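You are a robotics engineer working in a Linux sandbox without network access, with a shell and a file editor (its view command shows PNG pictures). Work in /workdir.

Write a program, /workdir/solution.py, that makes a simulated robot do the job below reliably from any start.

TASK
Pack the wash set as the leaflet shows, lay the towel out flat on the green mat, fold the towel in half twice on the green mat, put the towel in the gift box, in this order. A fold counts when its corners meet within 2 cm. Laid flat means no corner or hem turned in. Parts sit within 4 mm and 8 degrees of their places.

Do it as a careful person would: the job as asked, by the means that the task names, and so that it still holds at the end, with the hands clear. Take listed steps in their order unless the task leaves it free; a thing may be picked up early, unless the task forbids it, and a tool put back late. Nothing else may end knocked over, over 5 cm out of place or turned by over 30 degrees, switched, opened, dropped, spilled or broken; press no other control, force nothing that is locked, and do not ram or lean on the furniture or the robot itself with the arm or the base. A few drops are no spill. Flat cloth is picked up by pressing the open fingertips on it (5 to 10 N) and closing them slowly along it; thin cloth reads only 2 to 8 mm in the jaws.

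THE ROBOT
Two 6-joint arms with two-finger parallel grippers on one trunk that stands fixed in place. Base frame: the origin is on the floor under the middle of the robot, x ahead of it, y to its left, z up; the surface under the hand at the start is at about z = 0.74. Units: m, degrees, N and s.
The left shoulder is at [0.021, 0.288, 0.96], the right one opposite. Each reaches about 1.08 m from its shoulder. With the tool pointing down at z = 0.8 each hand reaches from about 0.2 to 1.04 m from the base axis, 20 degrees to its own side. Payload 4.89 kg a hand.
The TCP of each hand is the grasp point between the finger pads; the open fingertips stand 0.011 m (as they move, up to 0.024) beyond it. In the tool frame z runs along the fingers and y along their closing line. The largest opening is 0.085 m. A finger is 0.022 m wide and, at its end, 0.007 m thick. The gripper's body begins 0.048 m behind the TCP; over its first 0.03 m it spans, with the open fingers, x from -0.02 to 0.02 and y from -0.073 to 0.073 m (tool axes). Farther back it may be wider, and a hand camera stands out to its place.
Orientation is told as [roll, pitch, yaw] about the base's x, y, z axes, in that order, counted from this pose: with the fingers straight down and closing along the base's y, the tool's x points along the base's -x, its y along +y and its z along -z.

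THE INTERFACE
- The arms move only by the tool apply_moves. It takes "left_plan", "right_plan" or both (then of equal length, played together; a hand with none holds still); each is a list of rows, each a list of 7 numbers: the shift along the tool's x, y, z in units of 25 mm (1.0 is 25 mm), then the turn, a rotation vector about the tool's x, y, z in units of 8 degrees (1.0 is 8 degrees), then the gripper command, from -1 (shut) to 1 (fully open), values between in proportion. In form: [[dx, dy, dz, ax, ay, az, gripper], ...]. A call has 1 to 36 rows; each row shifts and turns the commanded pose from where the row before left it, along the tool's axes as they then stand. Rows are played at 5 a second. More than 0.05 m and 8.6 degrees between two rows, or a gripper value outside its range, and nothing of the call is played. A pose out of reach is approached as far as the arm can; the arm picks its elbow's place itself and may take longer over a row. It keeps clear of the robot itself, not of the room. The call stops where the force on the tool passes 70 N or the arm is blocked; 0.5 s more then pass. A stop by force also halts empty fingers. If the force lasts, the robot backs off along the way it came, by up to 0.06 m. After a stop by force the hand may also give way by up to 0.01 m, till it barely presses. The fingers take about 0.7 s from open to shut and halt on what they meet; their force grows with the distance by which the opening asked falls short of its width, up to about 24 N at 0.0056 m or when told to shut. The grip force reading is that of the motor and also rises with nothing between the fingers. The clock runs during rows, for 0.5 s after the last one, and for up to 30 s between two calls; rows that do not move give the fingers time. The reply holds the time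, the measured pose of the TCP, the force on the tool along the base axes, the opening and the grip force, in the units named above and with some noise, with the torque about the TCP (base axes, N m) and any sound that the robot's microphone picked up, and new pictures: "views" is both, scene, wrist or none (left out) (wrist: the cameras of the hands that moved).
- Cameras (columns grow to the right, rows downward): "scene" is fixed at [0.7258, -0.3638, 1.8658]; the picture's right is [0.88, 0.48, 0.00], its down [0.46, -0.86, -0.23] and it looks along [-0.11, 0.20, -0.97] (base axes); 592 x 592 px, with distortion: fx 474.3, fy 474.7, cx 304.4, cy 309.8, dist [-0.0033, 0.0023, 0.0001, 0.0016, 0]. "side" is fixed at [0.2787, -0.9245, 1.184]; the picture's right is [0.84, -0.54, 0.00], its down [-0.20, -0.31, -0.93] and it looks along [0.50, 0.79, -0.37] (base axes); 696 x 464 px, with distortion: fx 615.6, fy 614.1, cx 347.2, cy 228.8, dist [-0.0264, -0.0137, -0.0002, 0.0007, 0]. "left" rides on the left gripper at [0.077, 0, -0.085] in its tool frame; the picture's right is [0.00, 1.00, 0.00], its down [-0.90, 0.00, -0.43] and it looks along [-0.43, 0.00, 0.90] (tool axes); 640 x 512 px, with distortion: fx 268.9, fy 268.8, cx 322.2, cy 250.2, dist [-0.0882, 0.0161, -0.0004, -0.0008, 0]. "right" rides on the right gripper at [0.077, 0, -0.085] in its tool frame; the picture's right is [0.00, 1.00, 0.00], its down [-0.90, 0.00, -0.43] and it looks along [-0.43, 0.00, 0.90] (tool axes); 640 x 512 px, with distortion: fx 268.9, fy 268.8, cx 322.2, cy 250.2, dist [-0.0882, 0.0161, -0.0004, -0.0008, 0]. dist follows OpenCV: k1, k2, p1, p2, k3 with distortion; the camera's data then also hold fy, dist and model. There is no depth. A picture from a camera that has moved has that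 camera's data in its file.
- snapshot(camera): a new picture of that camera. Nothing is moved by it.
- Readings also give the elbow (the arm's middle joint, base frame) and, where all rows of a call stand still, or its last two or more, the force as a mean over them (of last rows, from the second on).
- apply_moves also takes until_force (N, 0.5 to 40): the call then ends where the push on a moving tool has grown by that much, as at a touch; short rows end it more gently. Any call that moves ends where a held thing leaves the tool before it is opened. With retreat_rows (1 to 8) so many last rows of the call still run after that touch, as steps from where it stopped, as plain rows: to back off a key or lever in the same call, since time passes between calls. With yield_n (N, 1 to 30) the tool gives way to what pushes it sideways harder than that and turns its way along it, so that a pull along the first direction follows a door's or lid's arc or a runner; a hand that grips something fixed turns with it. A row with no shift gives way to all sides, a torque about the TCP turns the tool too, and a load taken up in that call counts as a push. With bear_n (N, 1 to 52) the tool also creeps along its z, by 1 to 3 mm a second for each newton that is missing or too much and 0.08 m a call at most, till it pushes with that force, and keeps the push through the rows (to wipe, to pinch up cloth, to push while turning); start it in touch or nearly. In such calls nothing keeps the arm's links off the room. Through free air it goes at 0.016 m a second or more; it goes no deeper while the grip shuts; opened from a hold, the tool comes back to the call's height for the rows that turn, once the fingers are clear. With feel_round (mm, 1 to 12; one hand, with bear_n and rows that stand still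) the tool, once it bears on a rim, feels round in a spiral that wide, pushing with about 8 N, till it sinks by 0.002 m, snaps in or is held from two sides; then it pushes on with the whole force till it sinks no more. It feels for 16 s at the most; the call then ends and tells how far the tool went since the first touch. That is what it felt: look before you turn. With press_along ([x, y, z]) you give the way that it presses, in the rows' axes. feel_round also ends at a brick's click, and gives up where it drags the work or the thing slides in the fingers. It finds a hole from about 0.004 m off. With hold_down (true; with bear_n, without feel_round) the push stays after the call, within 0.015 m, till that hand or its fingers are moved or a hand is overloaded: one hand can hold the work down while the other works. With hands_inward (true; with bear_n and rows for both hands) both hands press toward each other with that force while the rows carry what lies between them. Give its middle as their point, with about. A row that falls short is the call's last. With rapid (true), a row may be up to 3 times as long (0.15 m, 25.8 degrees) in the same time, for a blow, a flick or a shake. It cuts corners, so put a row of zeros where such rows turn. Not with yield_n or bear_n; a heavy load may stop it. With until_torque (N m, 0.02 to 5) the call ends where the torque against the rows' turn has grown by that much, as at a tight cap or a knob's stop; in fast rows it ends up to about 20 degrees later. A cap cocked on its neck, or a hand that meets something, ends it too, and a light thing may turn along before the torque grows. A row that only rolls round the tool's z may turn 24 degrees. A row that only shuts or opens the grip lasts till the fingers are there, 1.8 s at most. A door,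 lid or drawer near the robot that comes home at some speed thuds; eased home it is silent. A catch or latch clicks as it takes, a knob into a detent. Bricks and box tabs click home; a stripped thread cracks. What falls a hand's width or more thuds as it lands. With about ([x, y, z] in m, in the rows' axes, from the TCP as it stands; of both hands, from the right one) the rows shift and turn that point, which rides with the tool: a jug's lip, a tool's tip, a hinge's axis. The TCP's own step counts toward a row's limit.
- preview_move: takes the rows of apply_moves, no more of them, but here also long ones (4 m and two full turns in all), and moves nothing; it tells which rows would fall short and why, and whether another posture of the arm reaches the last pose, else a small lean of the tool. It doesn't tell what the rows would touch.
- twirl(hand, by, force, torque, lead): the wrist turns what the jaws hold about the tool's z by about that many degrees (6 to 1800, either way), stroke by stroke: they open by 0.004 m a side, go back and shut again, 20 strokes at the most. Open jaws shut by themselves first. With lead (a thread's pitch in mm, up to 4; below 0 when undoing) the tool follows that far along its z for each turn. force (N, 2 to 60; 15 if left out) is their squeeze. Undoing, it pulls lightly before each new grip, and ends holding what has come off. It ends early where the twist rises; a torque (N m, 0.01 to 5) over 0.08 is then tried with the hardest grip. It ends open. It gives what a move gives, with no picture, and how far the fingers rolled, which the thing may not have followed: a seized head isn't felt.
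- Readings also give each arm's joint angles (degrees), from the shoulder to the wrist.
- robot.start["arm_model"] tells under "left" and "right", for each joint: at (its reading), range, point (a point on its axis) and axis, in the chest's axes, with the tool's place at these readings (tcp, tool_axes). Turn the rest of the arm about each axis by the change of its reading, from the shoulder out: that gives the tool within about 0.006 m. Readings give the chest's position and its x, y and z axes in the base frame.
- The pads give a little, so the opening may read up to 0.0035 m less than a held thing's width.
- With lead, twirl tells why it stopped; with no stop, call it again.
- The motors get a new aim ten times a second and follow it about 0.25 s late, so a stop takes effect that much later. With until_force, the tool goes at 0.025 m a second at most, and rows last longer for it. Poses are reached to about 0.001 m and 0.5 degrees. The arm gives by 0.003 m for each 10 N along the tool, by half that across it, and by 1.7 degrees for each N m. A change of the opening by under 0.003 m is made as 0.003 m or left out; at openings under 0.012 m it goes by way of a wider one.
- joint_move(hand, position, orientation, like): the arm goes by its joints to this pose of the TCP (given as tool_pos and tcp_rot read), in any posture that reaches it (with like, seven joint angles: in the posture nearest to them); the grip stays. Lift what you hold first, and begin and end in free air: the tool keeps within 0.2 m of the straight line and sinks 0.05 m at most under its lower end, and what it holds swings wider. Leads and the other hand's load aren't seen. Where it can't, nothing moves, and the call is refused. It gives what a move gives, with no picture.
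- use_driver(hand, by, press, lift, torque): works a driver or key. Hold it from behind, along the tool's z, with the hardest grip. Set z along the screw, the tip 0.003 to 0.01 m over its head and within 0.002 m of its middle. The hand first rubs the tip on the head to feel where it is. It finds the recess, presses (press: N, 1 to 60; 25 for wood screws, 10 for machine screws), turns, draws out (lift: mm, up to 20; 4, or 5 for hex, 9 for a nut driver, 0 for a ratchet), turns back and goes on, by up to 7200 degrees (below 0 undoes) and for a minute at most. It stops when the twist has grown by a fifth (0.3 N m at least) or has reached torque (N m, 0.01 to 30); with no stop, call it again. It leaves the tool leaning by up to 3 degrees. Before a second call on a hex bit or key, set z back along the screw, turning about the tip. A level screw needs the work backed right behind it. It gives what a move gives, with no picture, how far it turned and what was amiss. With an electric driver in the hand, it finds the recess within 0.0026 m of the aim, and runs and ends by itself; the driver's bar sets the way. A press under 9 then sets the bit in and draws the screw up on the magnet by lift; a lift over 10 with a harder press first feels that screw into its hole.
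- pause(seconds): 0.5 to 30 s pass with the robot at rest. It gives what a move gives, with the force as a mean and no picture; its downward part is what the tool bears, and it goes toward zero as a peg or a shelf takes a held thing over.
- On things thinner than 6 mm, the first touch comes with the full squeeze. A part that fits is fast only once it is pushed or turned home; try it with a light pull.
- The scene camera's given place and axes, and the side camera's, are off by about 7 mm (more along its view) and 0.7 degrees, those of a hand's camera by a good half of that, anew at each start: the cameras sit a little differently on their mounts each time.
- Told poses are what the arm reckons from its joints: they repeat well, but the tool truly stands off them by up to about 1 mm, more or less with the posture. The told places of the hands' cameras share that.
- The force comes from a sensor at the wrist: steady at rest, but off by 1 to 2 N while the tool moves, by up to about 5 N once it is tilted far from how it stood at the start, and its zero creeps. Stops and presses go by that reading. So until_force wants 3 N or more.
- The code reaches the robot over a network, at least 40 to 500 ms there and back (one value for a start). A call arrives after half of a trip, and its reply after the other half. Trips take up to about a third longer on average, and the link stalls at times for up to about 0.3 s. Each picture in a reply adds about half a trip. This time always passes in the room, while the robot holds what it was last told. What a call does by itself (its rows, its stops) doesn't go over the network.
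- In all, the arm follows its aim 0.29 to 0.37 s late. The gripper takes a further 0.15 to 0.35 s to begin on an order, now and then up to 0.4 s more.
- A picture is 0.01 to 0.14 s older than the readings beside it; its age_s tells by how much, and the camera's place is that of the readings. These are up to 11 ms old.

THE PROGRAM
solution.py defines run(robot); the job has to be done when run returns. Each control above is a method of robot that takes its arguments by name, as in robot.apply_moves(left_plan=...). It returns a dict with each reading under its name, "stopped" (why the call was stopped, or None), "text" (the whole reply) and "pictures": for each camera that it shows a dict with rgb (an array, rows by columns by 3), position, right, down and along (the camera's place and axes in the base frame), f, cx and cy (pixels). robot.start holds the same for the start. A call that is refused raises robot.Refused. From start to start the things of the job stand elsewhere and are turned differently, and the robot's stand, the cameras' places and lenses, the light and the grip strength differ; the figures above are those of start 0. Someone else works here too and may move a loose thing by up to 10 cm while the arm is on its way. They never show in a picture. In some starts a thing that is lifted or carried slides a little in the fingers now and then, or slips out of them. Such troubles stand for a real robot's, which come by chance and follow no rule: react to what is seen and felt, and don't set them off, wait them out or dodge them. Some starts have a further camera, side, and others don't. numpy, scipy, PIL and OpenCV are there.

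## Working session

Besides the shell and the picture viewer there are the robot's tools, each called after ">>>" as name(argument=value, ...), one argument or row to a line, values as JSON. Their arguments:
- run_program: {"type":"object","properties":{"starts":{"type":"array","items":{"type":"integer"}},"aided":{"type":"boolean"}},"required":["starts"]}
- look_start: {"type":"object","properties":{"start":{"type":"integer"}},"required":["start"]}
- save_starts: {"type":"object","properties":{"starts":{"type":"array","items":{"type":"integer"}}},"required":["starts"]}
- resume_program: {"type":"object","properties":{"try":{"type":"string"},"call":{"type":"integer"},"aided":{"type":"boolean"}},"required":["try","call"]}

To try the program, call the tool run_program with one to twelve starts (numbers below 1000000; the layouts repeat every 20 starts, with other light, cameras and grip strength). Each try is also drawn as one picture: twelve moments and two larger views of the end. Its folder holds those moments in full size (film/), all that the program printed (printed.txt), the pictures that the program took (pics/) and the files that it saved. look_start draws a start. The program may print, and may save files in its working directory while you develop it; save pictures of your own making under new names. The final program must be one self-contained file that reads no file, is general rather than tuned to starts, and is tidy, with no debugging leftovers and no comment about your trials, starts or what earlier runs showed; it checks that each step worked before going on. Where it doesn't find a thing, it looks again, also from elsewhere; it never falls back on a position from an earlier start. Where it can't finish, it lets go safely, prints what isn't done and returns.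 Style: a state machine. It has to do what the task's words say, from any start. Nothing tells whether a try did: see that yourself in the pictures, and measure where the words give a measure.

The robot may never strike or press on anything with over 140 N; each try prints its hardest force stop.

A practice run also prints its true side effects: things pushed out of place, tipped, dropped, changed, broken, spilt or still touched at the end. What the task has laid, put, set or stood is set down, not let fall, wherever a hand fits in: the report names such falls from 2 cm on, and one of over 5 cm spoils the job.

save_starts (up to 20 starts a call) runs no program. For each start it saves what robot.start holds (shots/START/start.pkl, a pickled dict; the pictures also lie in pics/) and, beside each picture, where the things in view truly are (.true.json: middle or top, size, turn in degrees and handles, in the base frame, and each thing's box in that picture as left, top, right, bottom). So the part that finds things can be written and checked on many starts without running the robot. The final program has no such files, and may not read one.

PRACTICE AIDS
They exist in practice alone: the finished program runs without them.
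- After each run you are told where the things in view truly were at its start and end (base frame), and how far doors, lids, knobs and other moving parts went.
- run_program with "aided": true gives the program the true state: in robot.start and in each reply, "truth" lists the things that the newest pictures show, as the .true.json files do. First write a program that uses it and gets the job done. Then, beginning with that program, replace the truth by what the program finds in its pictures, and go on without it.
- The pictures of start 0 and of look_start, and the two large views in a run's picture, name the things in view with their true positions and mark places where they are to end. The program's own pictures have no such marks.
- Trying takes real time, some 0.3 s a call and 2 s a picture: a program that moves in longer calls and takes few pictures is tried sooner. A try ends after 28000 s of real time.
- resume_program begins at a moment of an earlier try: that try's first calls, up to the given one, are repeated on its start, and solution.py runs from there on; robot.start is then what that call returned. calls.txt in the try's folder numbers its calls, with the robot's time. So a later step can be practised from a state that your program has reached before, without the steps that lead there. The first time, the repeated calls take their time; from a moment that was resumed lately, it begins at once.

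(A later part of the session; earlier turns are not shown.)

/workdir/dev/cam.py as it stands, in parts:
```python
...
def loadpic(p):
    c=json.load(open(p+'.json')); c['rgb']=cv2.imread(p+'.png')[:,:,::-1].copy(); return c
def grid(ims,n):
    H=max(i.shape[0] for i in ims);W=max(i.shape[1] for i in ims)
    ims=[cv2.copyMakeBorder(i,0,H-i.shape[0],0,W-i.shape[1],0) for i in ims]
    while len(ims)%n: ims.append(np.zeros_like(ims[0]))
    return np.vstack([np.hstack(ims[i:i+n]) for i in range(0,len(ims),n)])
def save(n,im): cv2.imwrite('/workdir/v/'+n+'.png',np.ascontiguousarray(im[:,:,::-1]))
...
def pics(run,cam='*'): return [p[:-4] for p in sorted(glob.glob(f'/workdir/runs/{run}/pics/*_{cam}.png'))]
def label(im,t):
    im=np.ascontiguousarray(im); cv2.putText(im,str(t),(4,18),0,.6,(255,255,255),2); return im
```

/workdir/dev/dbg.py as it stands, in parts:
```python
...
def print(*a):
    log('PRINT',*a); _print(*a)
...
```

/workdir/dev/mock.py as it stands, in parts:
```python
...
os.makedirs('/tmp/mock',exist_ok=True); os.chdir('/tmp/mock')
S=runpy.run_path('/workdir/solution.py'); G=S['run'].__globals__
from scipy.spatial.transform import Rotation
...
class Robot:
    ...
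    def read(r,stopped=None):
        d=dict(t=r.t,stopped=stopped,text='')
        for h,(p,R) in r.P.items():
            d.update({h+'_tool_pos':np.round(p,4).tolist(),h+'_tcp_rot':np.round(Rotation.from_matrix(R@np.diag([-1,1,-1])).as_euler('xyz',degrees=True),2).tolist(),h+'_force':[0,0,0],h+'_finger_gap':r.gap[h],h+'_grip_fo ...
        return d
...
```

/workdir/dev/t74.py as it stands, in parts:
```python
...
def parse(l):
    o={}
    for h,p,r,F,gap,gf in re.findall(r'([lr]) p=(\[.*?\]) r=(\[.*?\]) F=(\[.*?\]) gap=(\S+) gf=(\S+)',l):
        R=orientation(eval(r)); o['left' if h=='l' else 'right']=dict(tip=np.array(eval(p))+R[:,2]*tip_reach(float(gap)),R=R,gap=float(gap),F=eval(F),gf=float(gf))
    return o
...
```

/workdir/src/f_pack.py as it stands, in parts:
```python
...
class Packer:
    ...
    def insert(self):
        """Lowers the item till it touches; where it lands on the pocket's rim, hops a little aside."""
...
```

View /workdir/v/st031a.png

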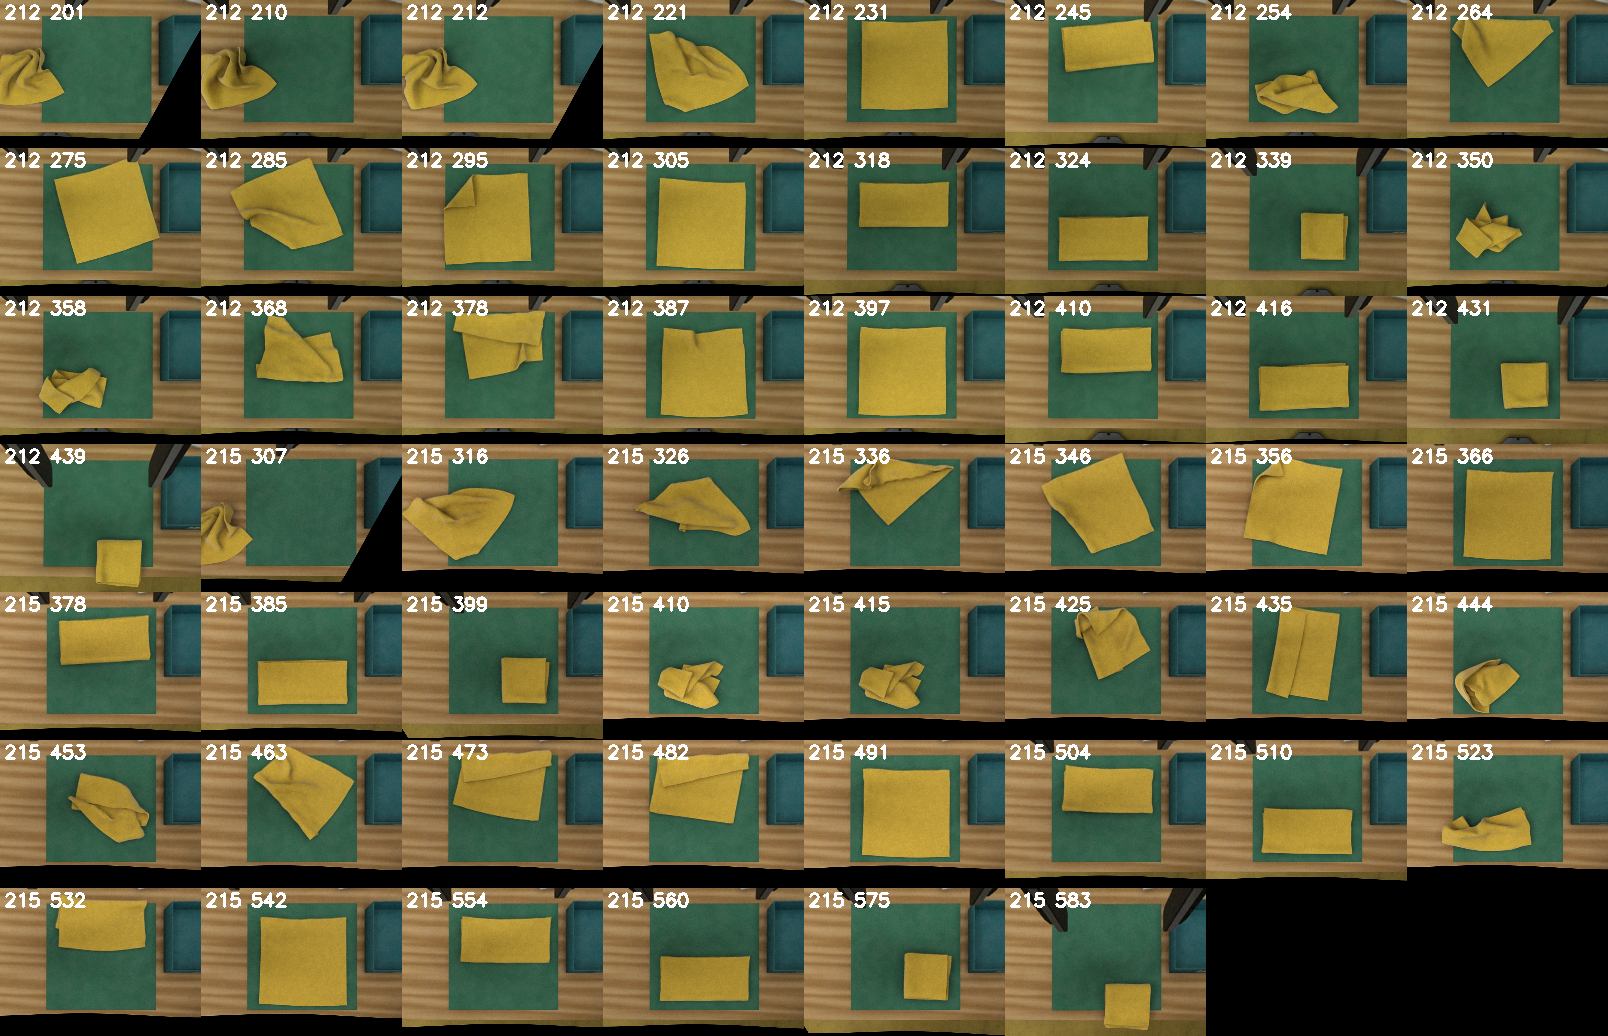

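View /workdir/v/st031b.png

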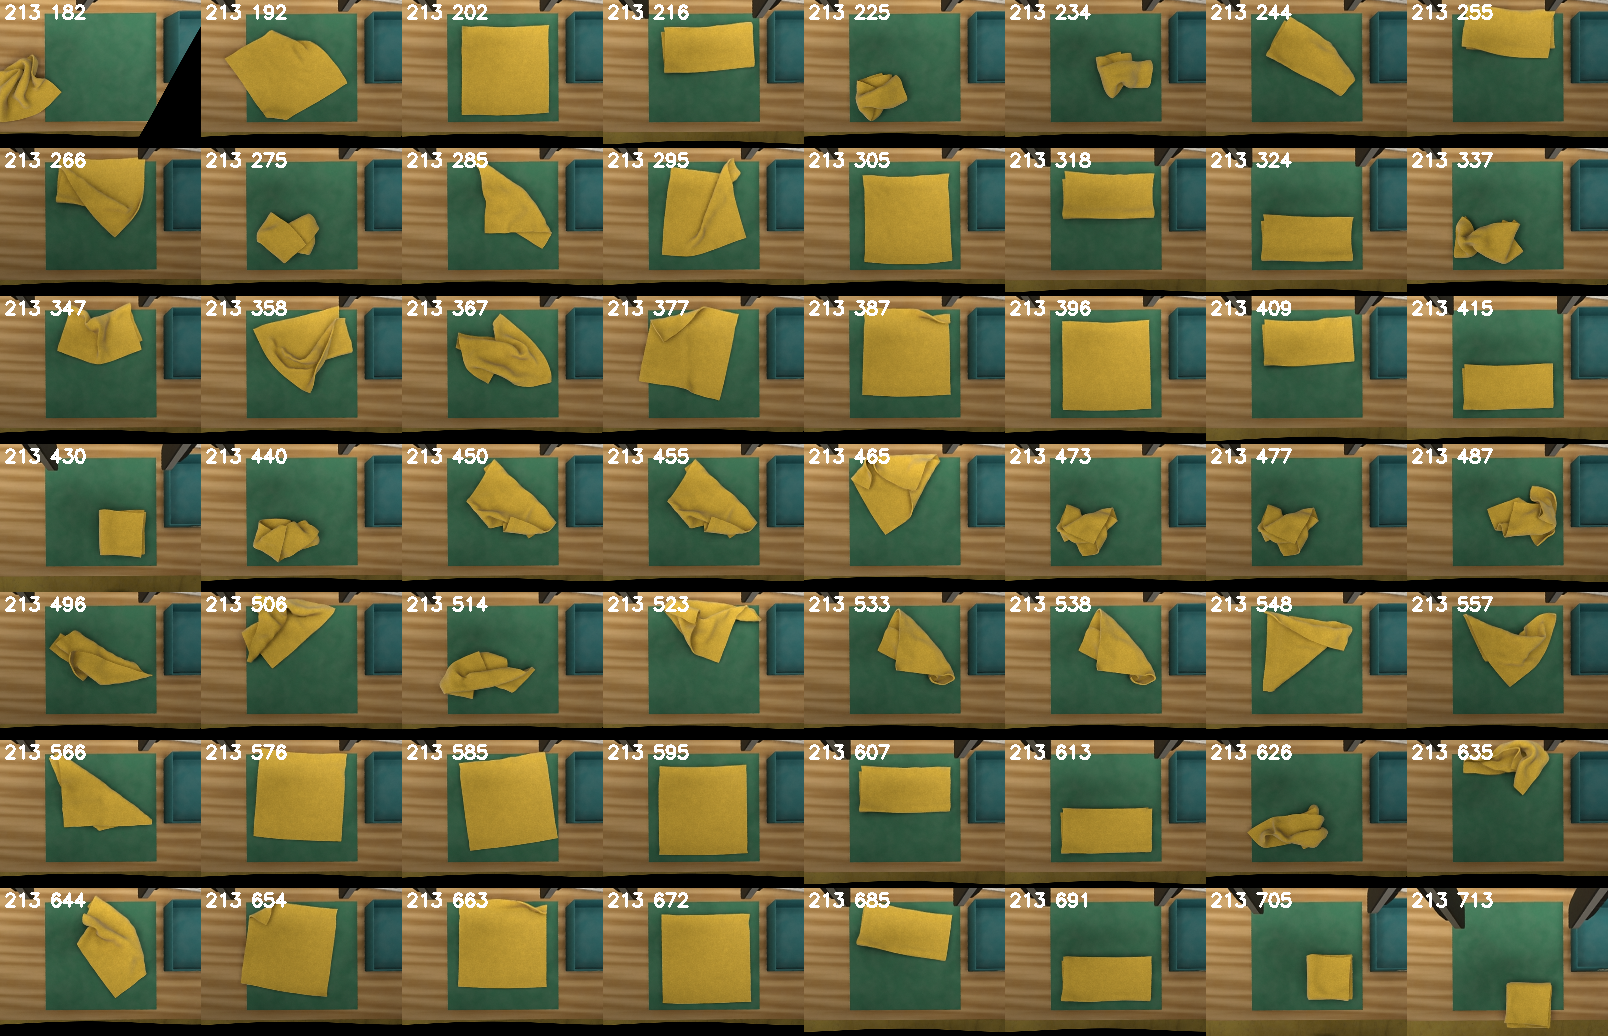

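View /workdir/v/st031c.png

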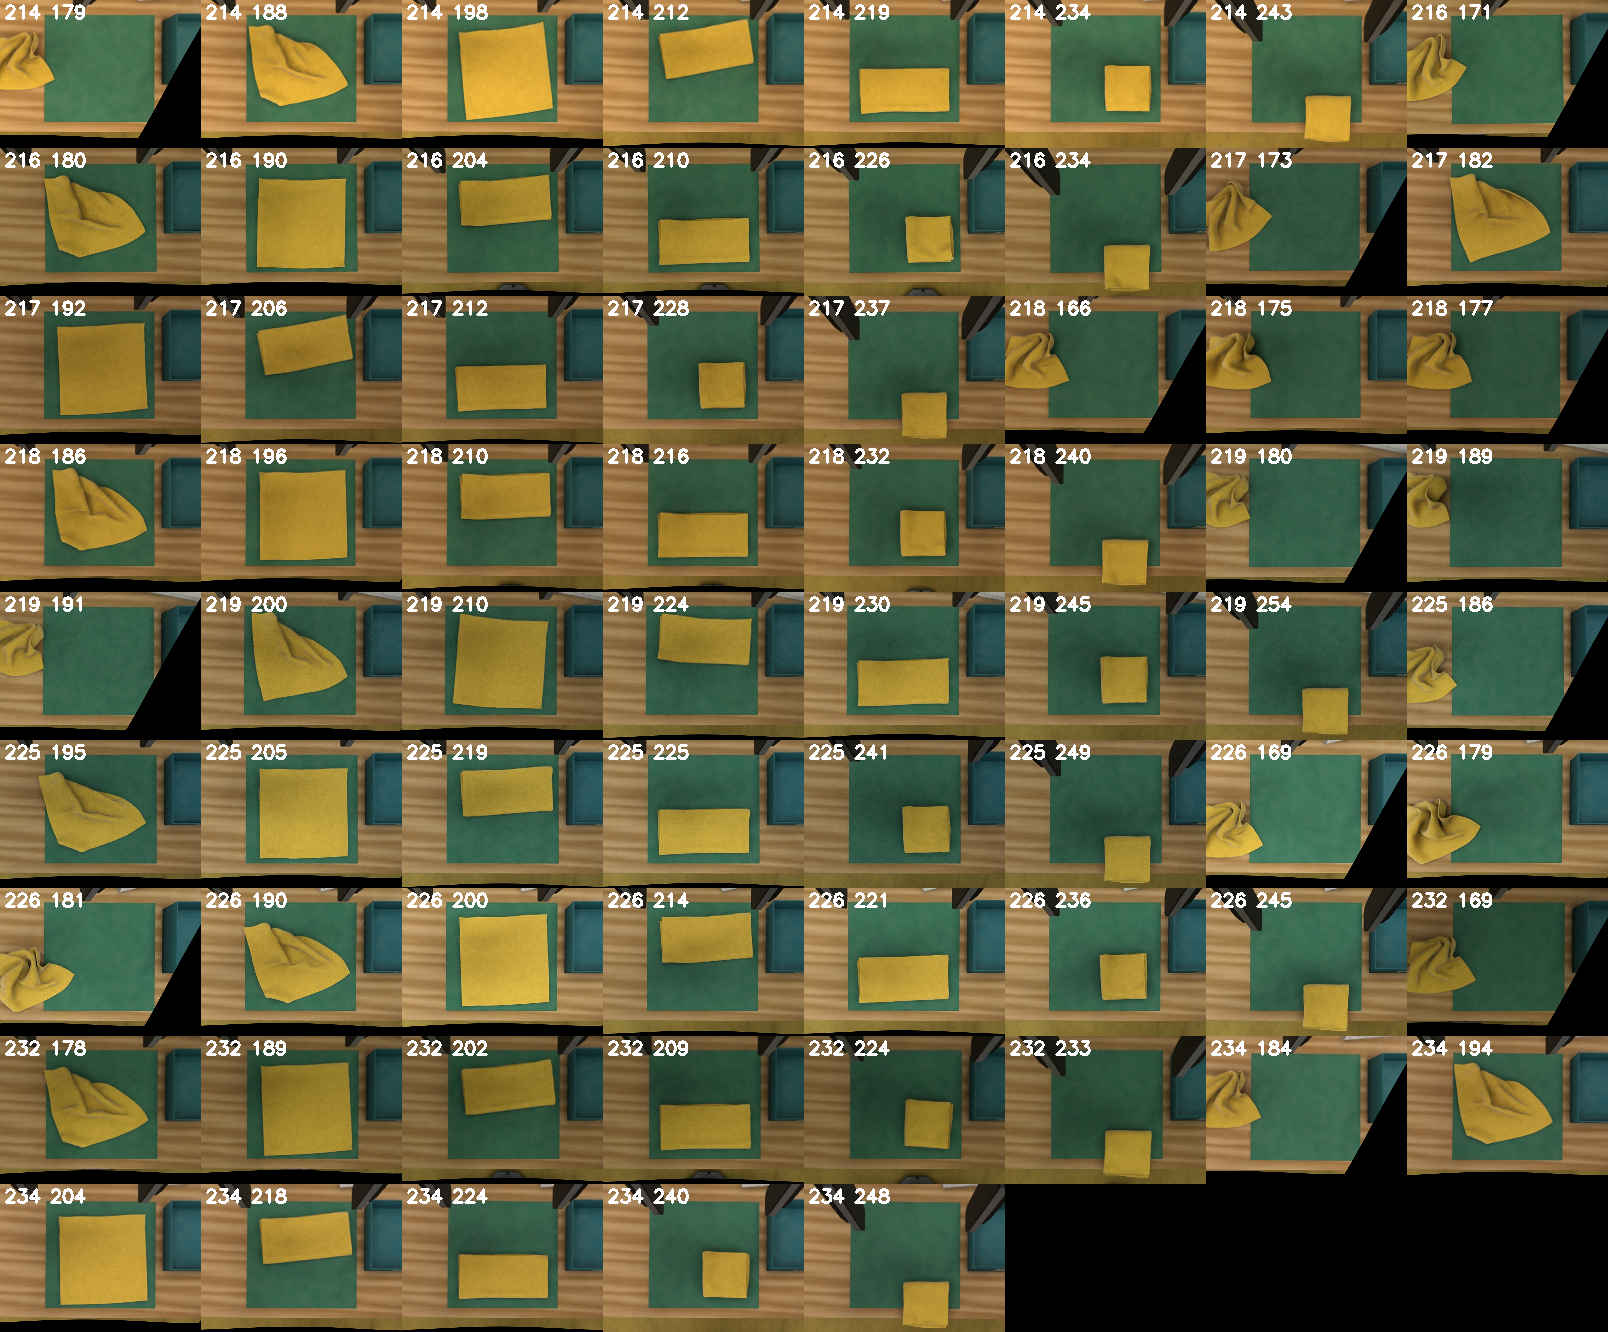

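```bash
cd /workdir; cat > /tmp/pk.py <<'EOF'
import sys; sys.path.insert(0,'/workdir/dev')
from cam import *
run=sys.argv[1]; s=sys.argv[2]; lim=int(sys.argv[3])
ps=pics(f'{run}_start{s}','right')
ims=[label(cv2.resize(loadpic(p)['rgb'],(220,176),interpolation=cv2.INTER_AREA),os.path.basename(p)[:3]) for p in ps if 17<int(os.path.basename(p)[:3])<lim]
save(f'pk{s}',grid(ims,8))
EOF
python3 /tmp/pk.py 031 215 305; python3 /tmp/pk.py 031 212 200;  awk '{printf "%s:%s%s ",$1,$2,substr($4,1,1)}' runs/031_start215/calls.txt | cut -c1-2900
```

```text
1:4.7a 2:5.1s 3:8.7a 4:9.1s 5:12.1a 6:12.5s 7:15.4a 8:15.8s 9:18.2a 10:21.0a 11:21.3s 12:24.1a 13:24.5s 14:26.5a 15:26.9s 16:59.5a 17:59.8s 18:62.6a 19:67.4a 20:69.9a 21:72.1a 22:74.7a 23:75.1s 24:77.4a 25:77.7s 26:79.9a 27:83.4a 28:85.4a 29:87.1a 30:87.5s 31:89.5a 32:90.8a 33:92.9a 34:93.3s 35:95.1a 36:99.0a 37:101.2a 38:103.4a 39:106.4a 40:106.8s 41:110.0a 42:110.3s 43:112.3a 44:115.7a 45:117.7a 46:119.3a 47:119.7s 48:121.5a 49:124.9a 50:125.2s 51:127.5a 52:132.2a 53:134.4a 54:136.6a 55:139.4a 56:139.8s 57:141.9a 58:142.2s 59:145.2a 60:147.8a 61:149.7a 62:151.5a 63:153.2a 64:155.0a 65:156.9a 66:158.7a 67:160.5a 68:162.3a 69:164.0a 70:165.8a 71:167.6a 72:169.4a 73:171.2a 74:172.9a 75:174.7a 76:176.4a 77:178.2a 78:179.9a 79:181.7a 80:183.6a 81:185.4a 82:187.2a 83:189.2a 84:191.0a 85:192.8a 86:194.8a 87:196.6a 88:198.3a 89:200.3a 90:202.0a 91:203.8a 92:205.8a 93:207.6a 94:209.4a 95:211.3a 96:213.1a 97:214.9a 98:216.9a 99:218.6a 100:220.3a 101:222.3a 102:224.1a 103:225.9a 104:227.9a 105:229.7a 106:231.5a 107:233.5a 108:235.2a 109:237.0a 110:239.0a 111:240.8a 112:242.6a 113:244.6a 114:246.3a 115:248.2a 116:250.2a 117:251.9a 118:253.8a 119:255.7a 120:257.5a 121:259.2a 122:261.2a 123:263.0a 124:264.8a 125:266.8a 126:268.6a 127:270.3a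 128:272.3a 129:274.0a 130:275.8a 131:277.8a 132:279.6a 133:281.4a 134:283.4a 135:285.1a 136:286.9a 137:288.9a 138:290.7a 139:292.6a 140:294.6a 141:296.3a 142:298.1a 143:300.0a 144:301.8a 145:303.6a 146:305.5a 147:307.3a 148:309.1a 149:311.1a 150:312.8a 151:314.5a 152:316.5a 153:318.3a 154:320.0a 155:322.0a 156:323.8a 157:325.5a 158:327.5a 159:329.4a 160:331.2a 161:336.1a 162:338.2a 163:340.2a 164:341.9a 165:343.1a 166:344.5a 167:346.3a 168:346.7s 169:349.5a 170:349.8s 171:351.9a 172:352.3s 173:385.7a 174:386.1s 175:389.1a 176:393.8a 177:396.6a 178:398.8a 179:401.0a 180:401.4s 181:403.5a 182:403.8s 183:406.0a 184:409.4a 185:411.4a 186:413.2a 187:413.6s 188:415.7a 189:416.9a 190:420.1a 191:420.5s 192:422.4a 193:425.5a 194:427.5a 195:429.6a 196:431.2a 197:431.7s 198:433.8a 199:434.2s 200:436.0a 201:439.5a 202:441.4a 203:442.8a 204:443.2s 205:445.0a 206:446.2a 207:449.4a 208:449.8s 209:451.6a 210:454.8a 211:456.8a 212:458.9a 213:462.1a 214:462.5s 215:464.6a 216:464.9s 217:466.8a 218:470.3a 219:472.2a 220:473.6a 221:474.0s 222:475.8a 223:477.0a 224:480.2a 225:480.6s 226:482.2a 227:487.4a 228:489.9a 229:492.1a 230:494.9a 231:495.3s 232:497.6a 233:497.9s 234:499.8a 235:503.3a 236:505.3a 237:507.3a 238:507.6s 239:509.5a 240:510.6a 241:513.0a 242:513.4s 243:515.0a 244:520.0a 245:522.5a 246:524.7a 247:526.2a 248:526.6s 249:529.4a 250:529.8s 251:531.7a 252:535.1a 253:537.1a 254:539.1a 255:539.4s 256:541.2a 257:542.6a 258:547.0a 259:547.4s 260:550.1a 261:550.5s 262:554.4a 263:554.8s 264:557.6a 265:557.9s 266:561.9a 267:562.3s 268:566.3a 269:566.7s 270:568.7a 271:577.9a 272:581.5a 273:584.0a 274:586.8a 275:587.2s 276:590.2a 277:590.6s 2
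```

View /workdir/v/pk215.png

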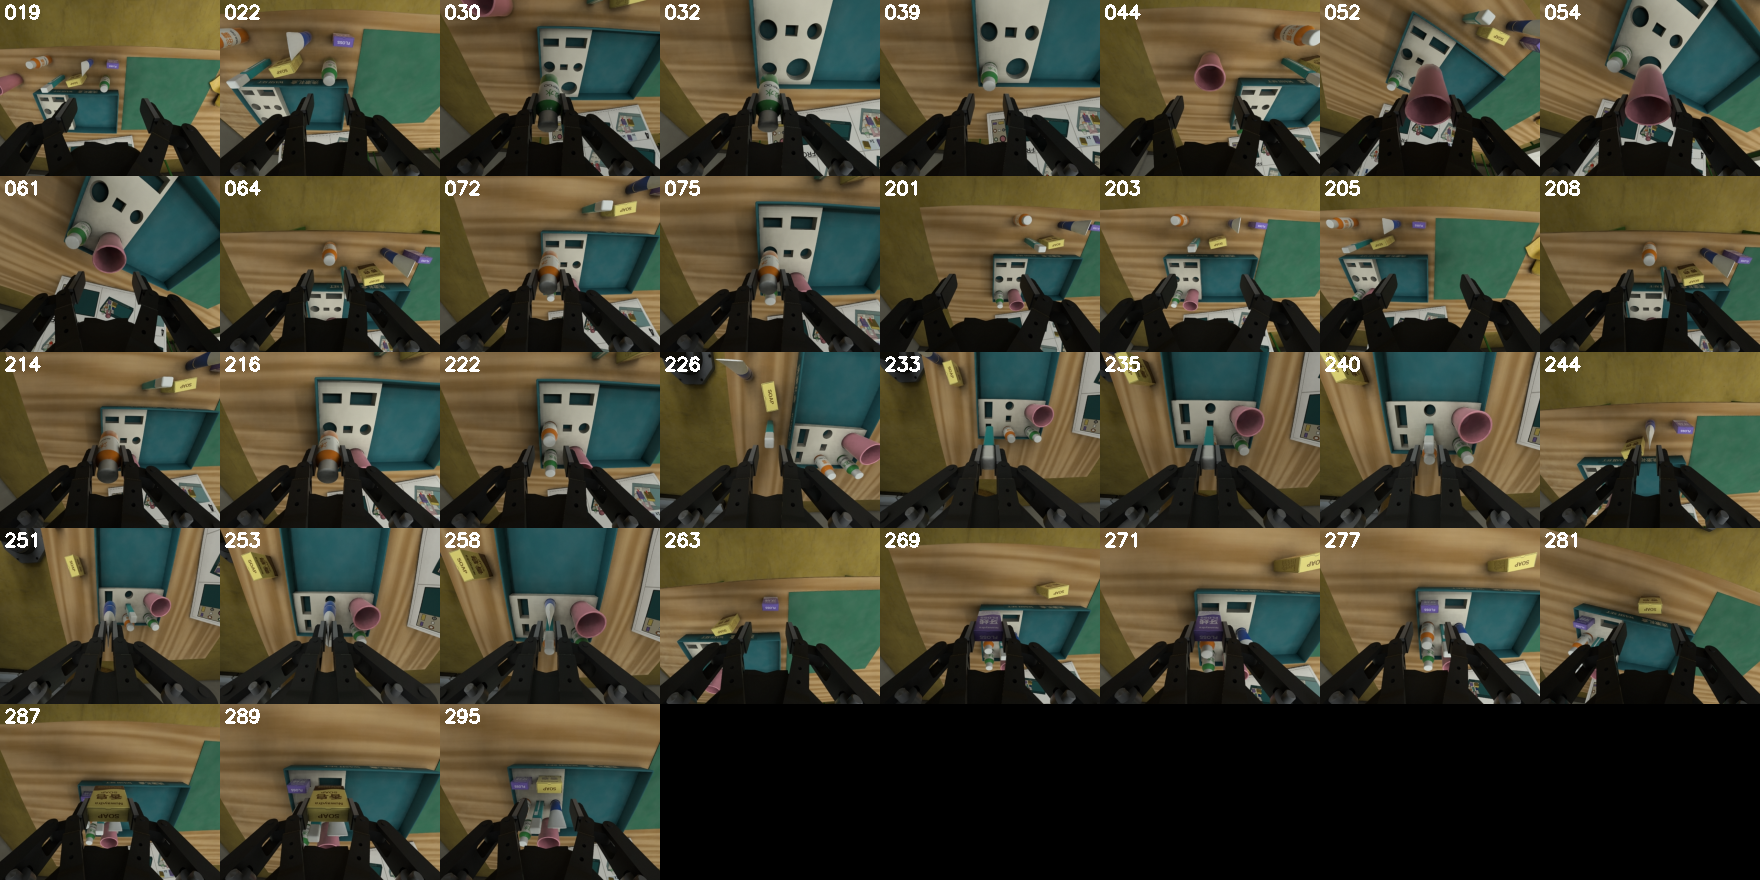

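```bash
cd /workdir; cat > /tmp/c.py <<'EOF'
import sys; sys.path.insert(0,'/workdir/dev')
from cam import *
ims=[]
for n in ('072','075','214','216'):
    c=loadpic(f'/workdir/runs/031_start215/pics/{n}_right')
    print(n,np.round(c['position'],4),np.round(c['along'],3))
    ims.append(label(cv2.resize(c['rgb'][130:430,220:420],None,fx=2,fy=2,interpolation=cv2.INTER_CUBIC),n))
save('c',grid(ims,4))
EOF
python3 /tmp/c.py; grep -n -B3 '^# ------' solution.py | grep -v '^--' | awk 'length>6' | cut -c1-100; python3 -m pyflakes solution.py 2>&1 | head; python3 -m pycodestyle --max-line-length=125 solution.py 2>&1 | head
```

```text
072 [ 0.7793 -0.4757  1.021 ] [ 0.432 -0.003 -0.902]
075 [ 0.8396 -0.4752  0.9592] [ 0.432 -0.003 -0.902]
214 [ 0.7783 -0.4764  1.0201] [ 0.434 -0.    -0.901]
216 [ 0.8384 -0.4753  0.9585] [ 0.434 -0.    -0.901]
26-    """A step of the job cannot be finished."""
29:# ---------------------------------------------------------------- geometry
125-    return np.linalg.norm(wrist - 0.1 * unit(np.cross(R[:, 2], across)) + side * 0.134 * across)
128:# ---------------------------------------------------------------- cameras
199-    return np.stack(np.meshgrid(xs, ys, indexing='ij'), axis=-1)
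202:# ---------------------------------------------------------------- arms
296-        return self.move(step(**{hand: (None, None, width)}), step(**{hand: (None, None, width)}
299:# ---------------------------------------------------------------- box, mat and camera mounts
428-    return pose(x), x[3:] / 1000, agreeing / max(in_sight, 8)
431:# ---------------------------------------------------------------- the wash set
597-    return sorted((plan for plan in plans if plan[0] < math.inf), key=lambda plan: plan[0])
600:# ---------------------------------------------------------------- seeing the wash set
785-        return max(*fits, self.best_fit(end_for_end), key=lambda fit: fit[1])
788:# ---------------------------------------------------------------- seeing the towel
931-    return Outline(grid[largest[:, 0, 1], largest[:, 0, 0]])
934:# ---------------------------------------------------------------- the job: packing
1313-        self.put_down()
1314-        arms.go('right', (None, tool(), None))
1315-        return self.approach
1316:# ---------------------------------------------------------------- the job: the towel
python3.13: No module named pyflakes
python3.13: No module named pycodestyle
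```

View /workdir/v/c.png

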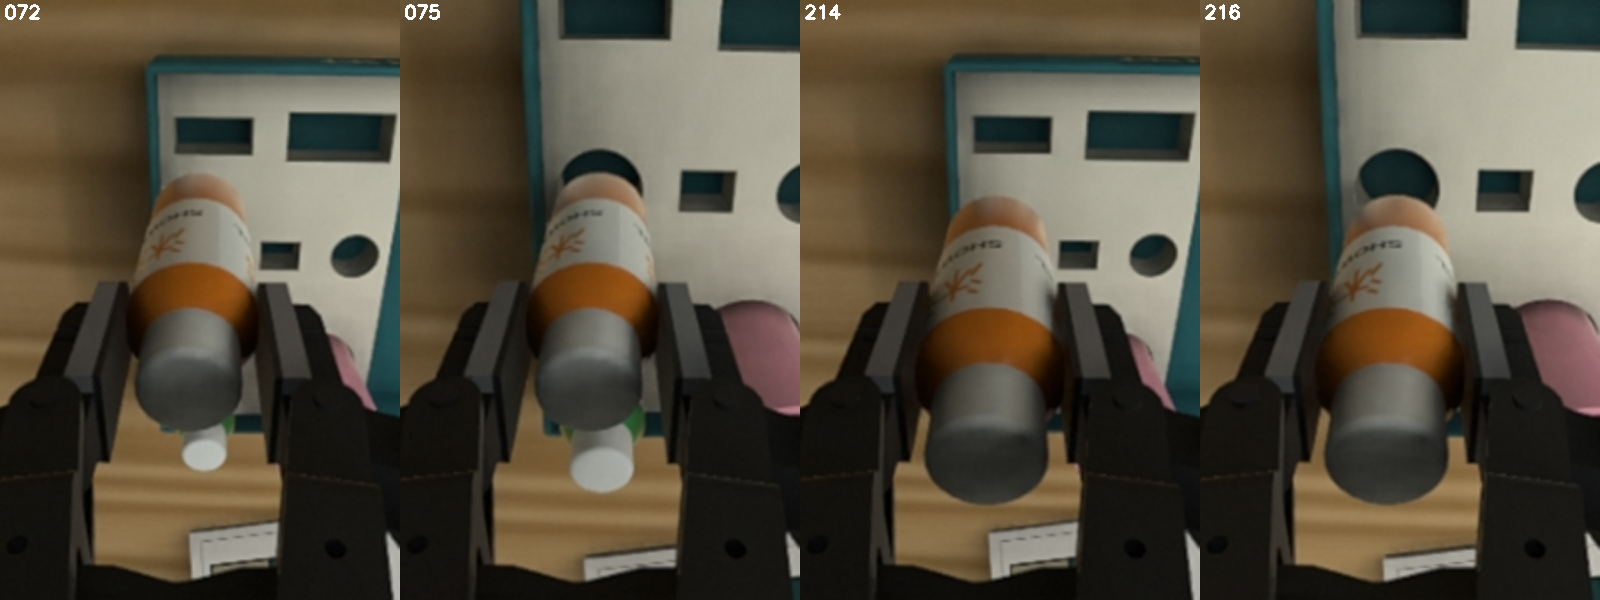

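```bash
cd /workdir
tail -c 60 src/f_pack.py | od -c | tail -3; head -c 100 src/g_towel.py | head -3
python3 - <<'EOF'
import ast
p='/workdir/solution.py'; s=open(p).read()
a="        return self.approach\n# ------"
assert s.count(a)==1
t=s.replace(a,"        return self.approach\n\n\n# ------")
assert ast.dump(ast.parse(s))==ast.dump(ast.parse(t))
open(p,'w').write(t); open('/workdir/dev/solution_clean_1610.py','w').write(t)
tree=ast.parse(t)
names={n.id for n in ast.walk(tree) if isinstance(n,ast.Name) and isinstance(n.ctx,ast.Load)}|{n.attr for n in ast.walk(tree) if isinstance(n,ast.Attribute) and isinstance(n.ctx,ast.Load)}
defs=[n.name for n in ast.walk(tree) if isinstance(n,(ast.FunctionDef,ast.ClassDef))]+[x.id for n in tree.body if isinstance(n,ast.Assign) for x in n.targets if isinstance(x,ast.Name)]+[a.asname or a.name for n in tree.body if isinstance(n,(ast.Import,ast.ImportFrom)) for a in n.names]
print('unused:',[d for d in defs if d not in names and not d.startswith('__')])
print('longest line',max(map(len,t.splitlines())))
EOF
sed -n 900,932p solution.py; sed -n 1508,1570p solution.py
```

```text
0000040                               r   e   t   u   r   n       s   e
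0000060   l   f   .   a   p   p   r   o   a   c   h  \n
0000074
# ---------------------------------------------------------------- the job: the towel

PINCH = 0.045unused: []
longest line 123

def layer_corners(view, corner, z):
    """The corners of the single layers near a corner of the outline: where two steps into shade meet."""
    grid = to_base(corner, grid_round((-0.008, -0.008), (0.04, 0.04), 0.0005))
    shade = np.log(view.plan(view.rgb[..., 0].astype(np.float32), grid, z) + 8)
    legs = []
    for axis in (0, 1):
        fall = -gaussian_filter(shade, 0.9, order=(1 - axis, axis))
        ridge = maximum_filter1d(fall * (fall >= maximum_filter1d(fall, 3, axis)), 5, axis)
        legs.append(np.maximum(np.roll(minimum_filter1d(ridge, 7, 1 - axis), 6, 1 - axis), 0))
    closed = minimum_filter(maximum_filter(cloth_mask(view, grid, z), 9), 9)
    patches = cv2.connectedComponents(closed.astype(np.uint8))[1]
    cloth = patches == np.bincount(patches[patches > 0], minlength=1).argmax()
    shown = view.shows(view.project(at_height(grid, z)))
    telling = maximum_filter(cloth, 13) & minimum_filter(shown, 25, mode='constant') & (np.minimum(*legs) > 0.023)
    merit = gaussian_filter(np.sqrt(legs[0] * legs[1]) * telling, 1)
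    outermost = grid[cloth][np.argwhere(cloth).sum(axis=1).argmax()]
    return np.vstack([outermost, grid[(merit > 0.0115) & (merit >= maximum_filter(merit, 7))]])


def find_towel(view, mat, z, box):
    """The outline of the largest yellow patch on the table, taken to lie at height z, or None."""
    view.hide(body_of(ITEMS['soap'], seat(box, 'soap')), 2)
    grid = to_base(mat, grid_round((0.055, 0.03), (0.27, 0.54), 0.001))
    mask = cloth_mask(view, grid, z).astype(np.uint8)
    disc = cv2.getStructuringElement(cv2.MORPH_ELLIPSE, (5, 5))
    mask = cv2.morphologyEx(cv2.morphologyEx(mask, cv2.MORPH_OPEN, disc), cv2.MORPH_CLOSE, disc)
    contours, _ = cv2.findContours(mask, cv2.RETR_EXTERNAL, cv2.CHAIN_APPROX_NONE)
    largest = max(contours, key=cv2.contourArea, default=None)
    if largest is None or cv2.contourArea(largest) < 8000:
        return None
    return Outline(grid[largest[:, 0, 1], largest[:, 0, 0]])

            plans = {}
            for hand in hands:
                widths = np.linspace(arms.gap(hand), min(arms.gap(hand), 0.013 * 2 ** (self.folded / 2)), count)
                plans[hand] = ([[0, 0, 0, 0, 0, 0, grip_command(widths[0])]] * 4
                               + [[0.004 * (-1) ** i, 0, 0, 0, 0, 0, grip_command(w)] for i, w in enumerate(widths[1:])]
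                               + [[0, 0, 0, 0, 0, 0, -1]] * 3)
                arms.opening[hand] = 0.0
            if arms.play(plans, bear_n=press + self.force_zero):
                break
        if self.has_cloth(hands):
            return True
        self.let_go(hands)
        return False

    def has_cloth(self, hands):
        return all(0.002 < self.arms.gap(hand) < 0.026 for hand in hands)

    def tips(self, hand):
        p, R = self.arms.pose(hand)
        return (p + R[:, 2] * tip_reach(self.arms.gap(hand)))[:2]

    def convey(self, *legs):
        """Moves with cloth in the jaws; False as soon as a hand has lost it."""
        hands = [hand for hand in HANDS if legs[0][hand]]
        self.arms.move(*legs)
        return not self.arms.reading['stopped'] and self.has_cloth(hands)

    def let_go(self, hands):
        arms = self.arms
        opened = {hand: (arms.aim[hand][0] + 0.001 * UP, None, PINCH) for hand in hands}
        arms.move(step(**opened), step(**opened, rows=3),
                  step(**{hand: (arms.aim[hand][0] + 0.07 * UP, None, None) for hand in hands}, speed=0.1))

    def stroke_out(self, ends, outward, layers):
        """Opens the jaws on a hem that is rolled back over the cloth, and strokes it out flat."""
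        z, width = MAT_TOP + layers * LAYER + CLEAR, 0.024 * layers ** 0.3

        def leg(way, lift, **pace):
            return step(**{hand: poised(hand, xy + way * outward, z + lift, tool(yaw), width)
                           for hand, (xy, yaw) in ends.items()}, **pace)
        way = 0.048 + width / 2
        self.arms.move(leg(0, 0), leg(0, 0, rows=3), leg(way / 2, 0, speed=0.05), leg(way, 0, speed=0.05),
                       leg(way - 0.01, 0.06, speed=0.12))

    def drag(self):
        """Pulls the heap open over the mat by its rightmost corner; lifts it first if that way is too short."""
        count = self.attempt('pull the towel open', 30)
        towel = self.towel
        corners = sorted(towel.vertices(), key=lambda corner: towel.points[corner[0], 1] - min(corner[1], 90) / 900)
        holds = [Hold(towel.points[i] + 0.002 * towel.inward(i), towel.inward(i), jaws_along(towel.inward(i), 0))
                 for i, angle in corners if angle > 55 or count < 2]
        holds = [hold for hold in holds if self.handy({'left': hold})]
        if not holds or count % 4 == 3:
            return self.unfold
        hold = holds[count // 4 % len(holds)]
        if self.pinch({'left': hold}):
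            start = self.tips('left')
            path = [(start - 0.02 * hold.inward, 0.765, hold.yaw)]
            route = [(0.07, 0.0, 0.765, 0), (-0.035, -0.115, 0.76, -35), (-0.05, -0.13, 0.75, -35)]
            self.spreads = 0
            if to_local(self.mat, start)[1] < 0.0 or count > 1:
                path = [(start, 0.9, hold.yaw)]
                route = [(0.04, 0.15, 1.13, 0), (0.07, 0.28, 1.13, 0), (0.07, 0.17, 0.92, 0)] + route
```

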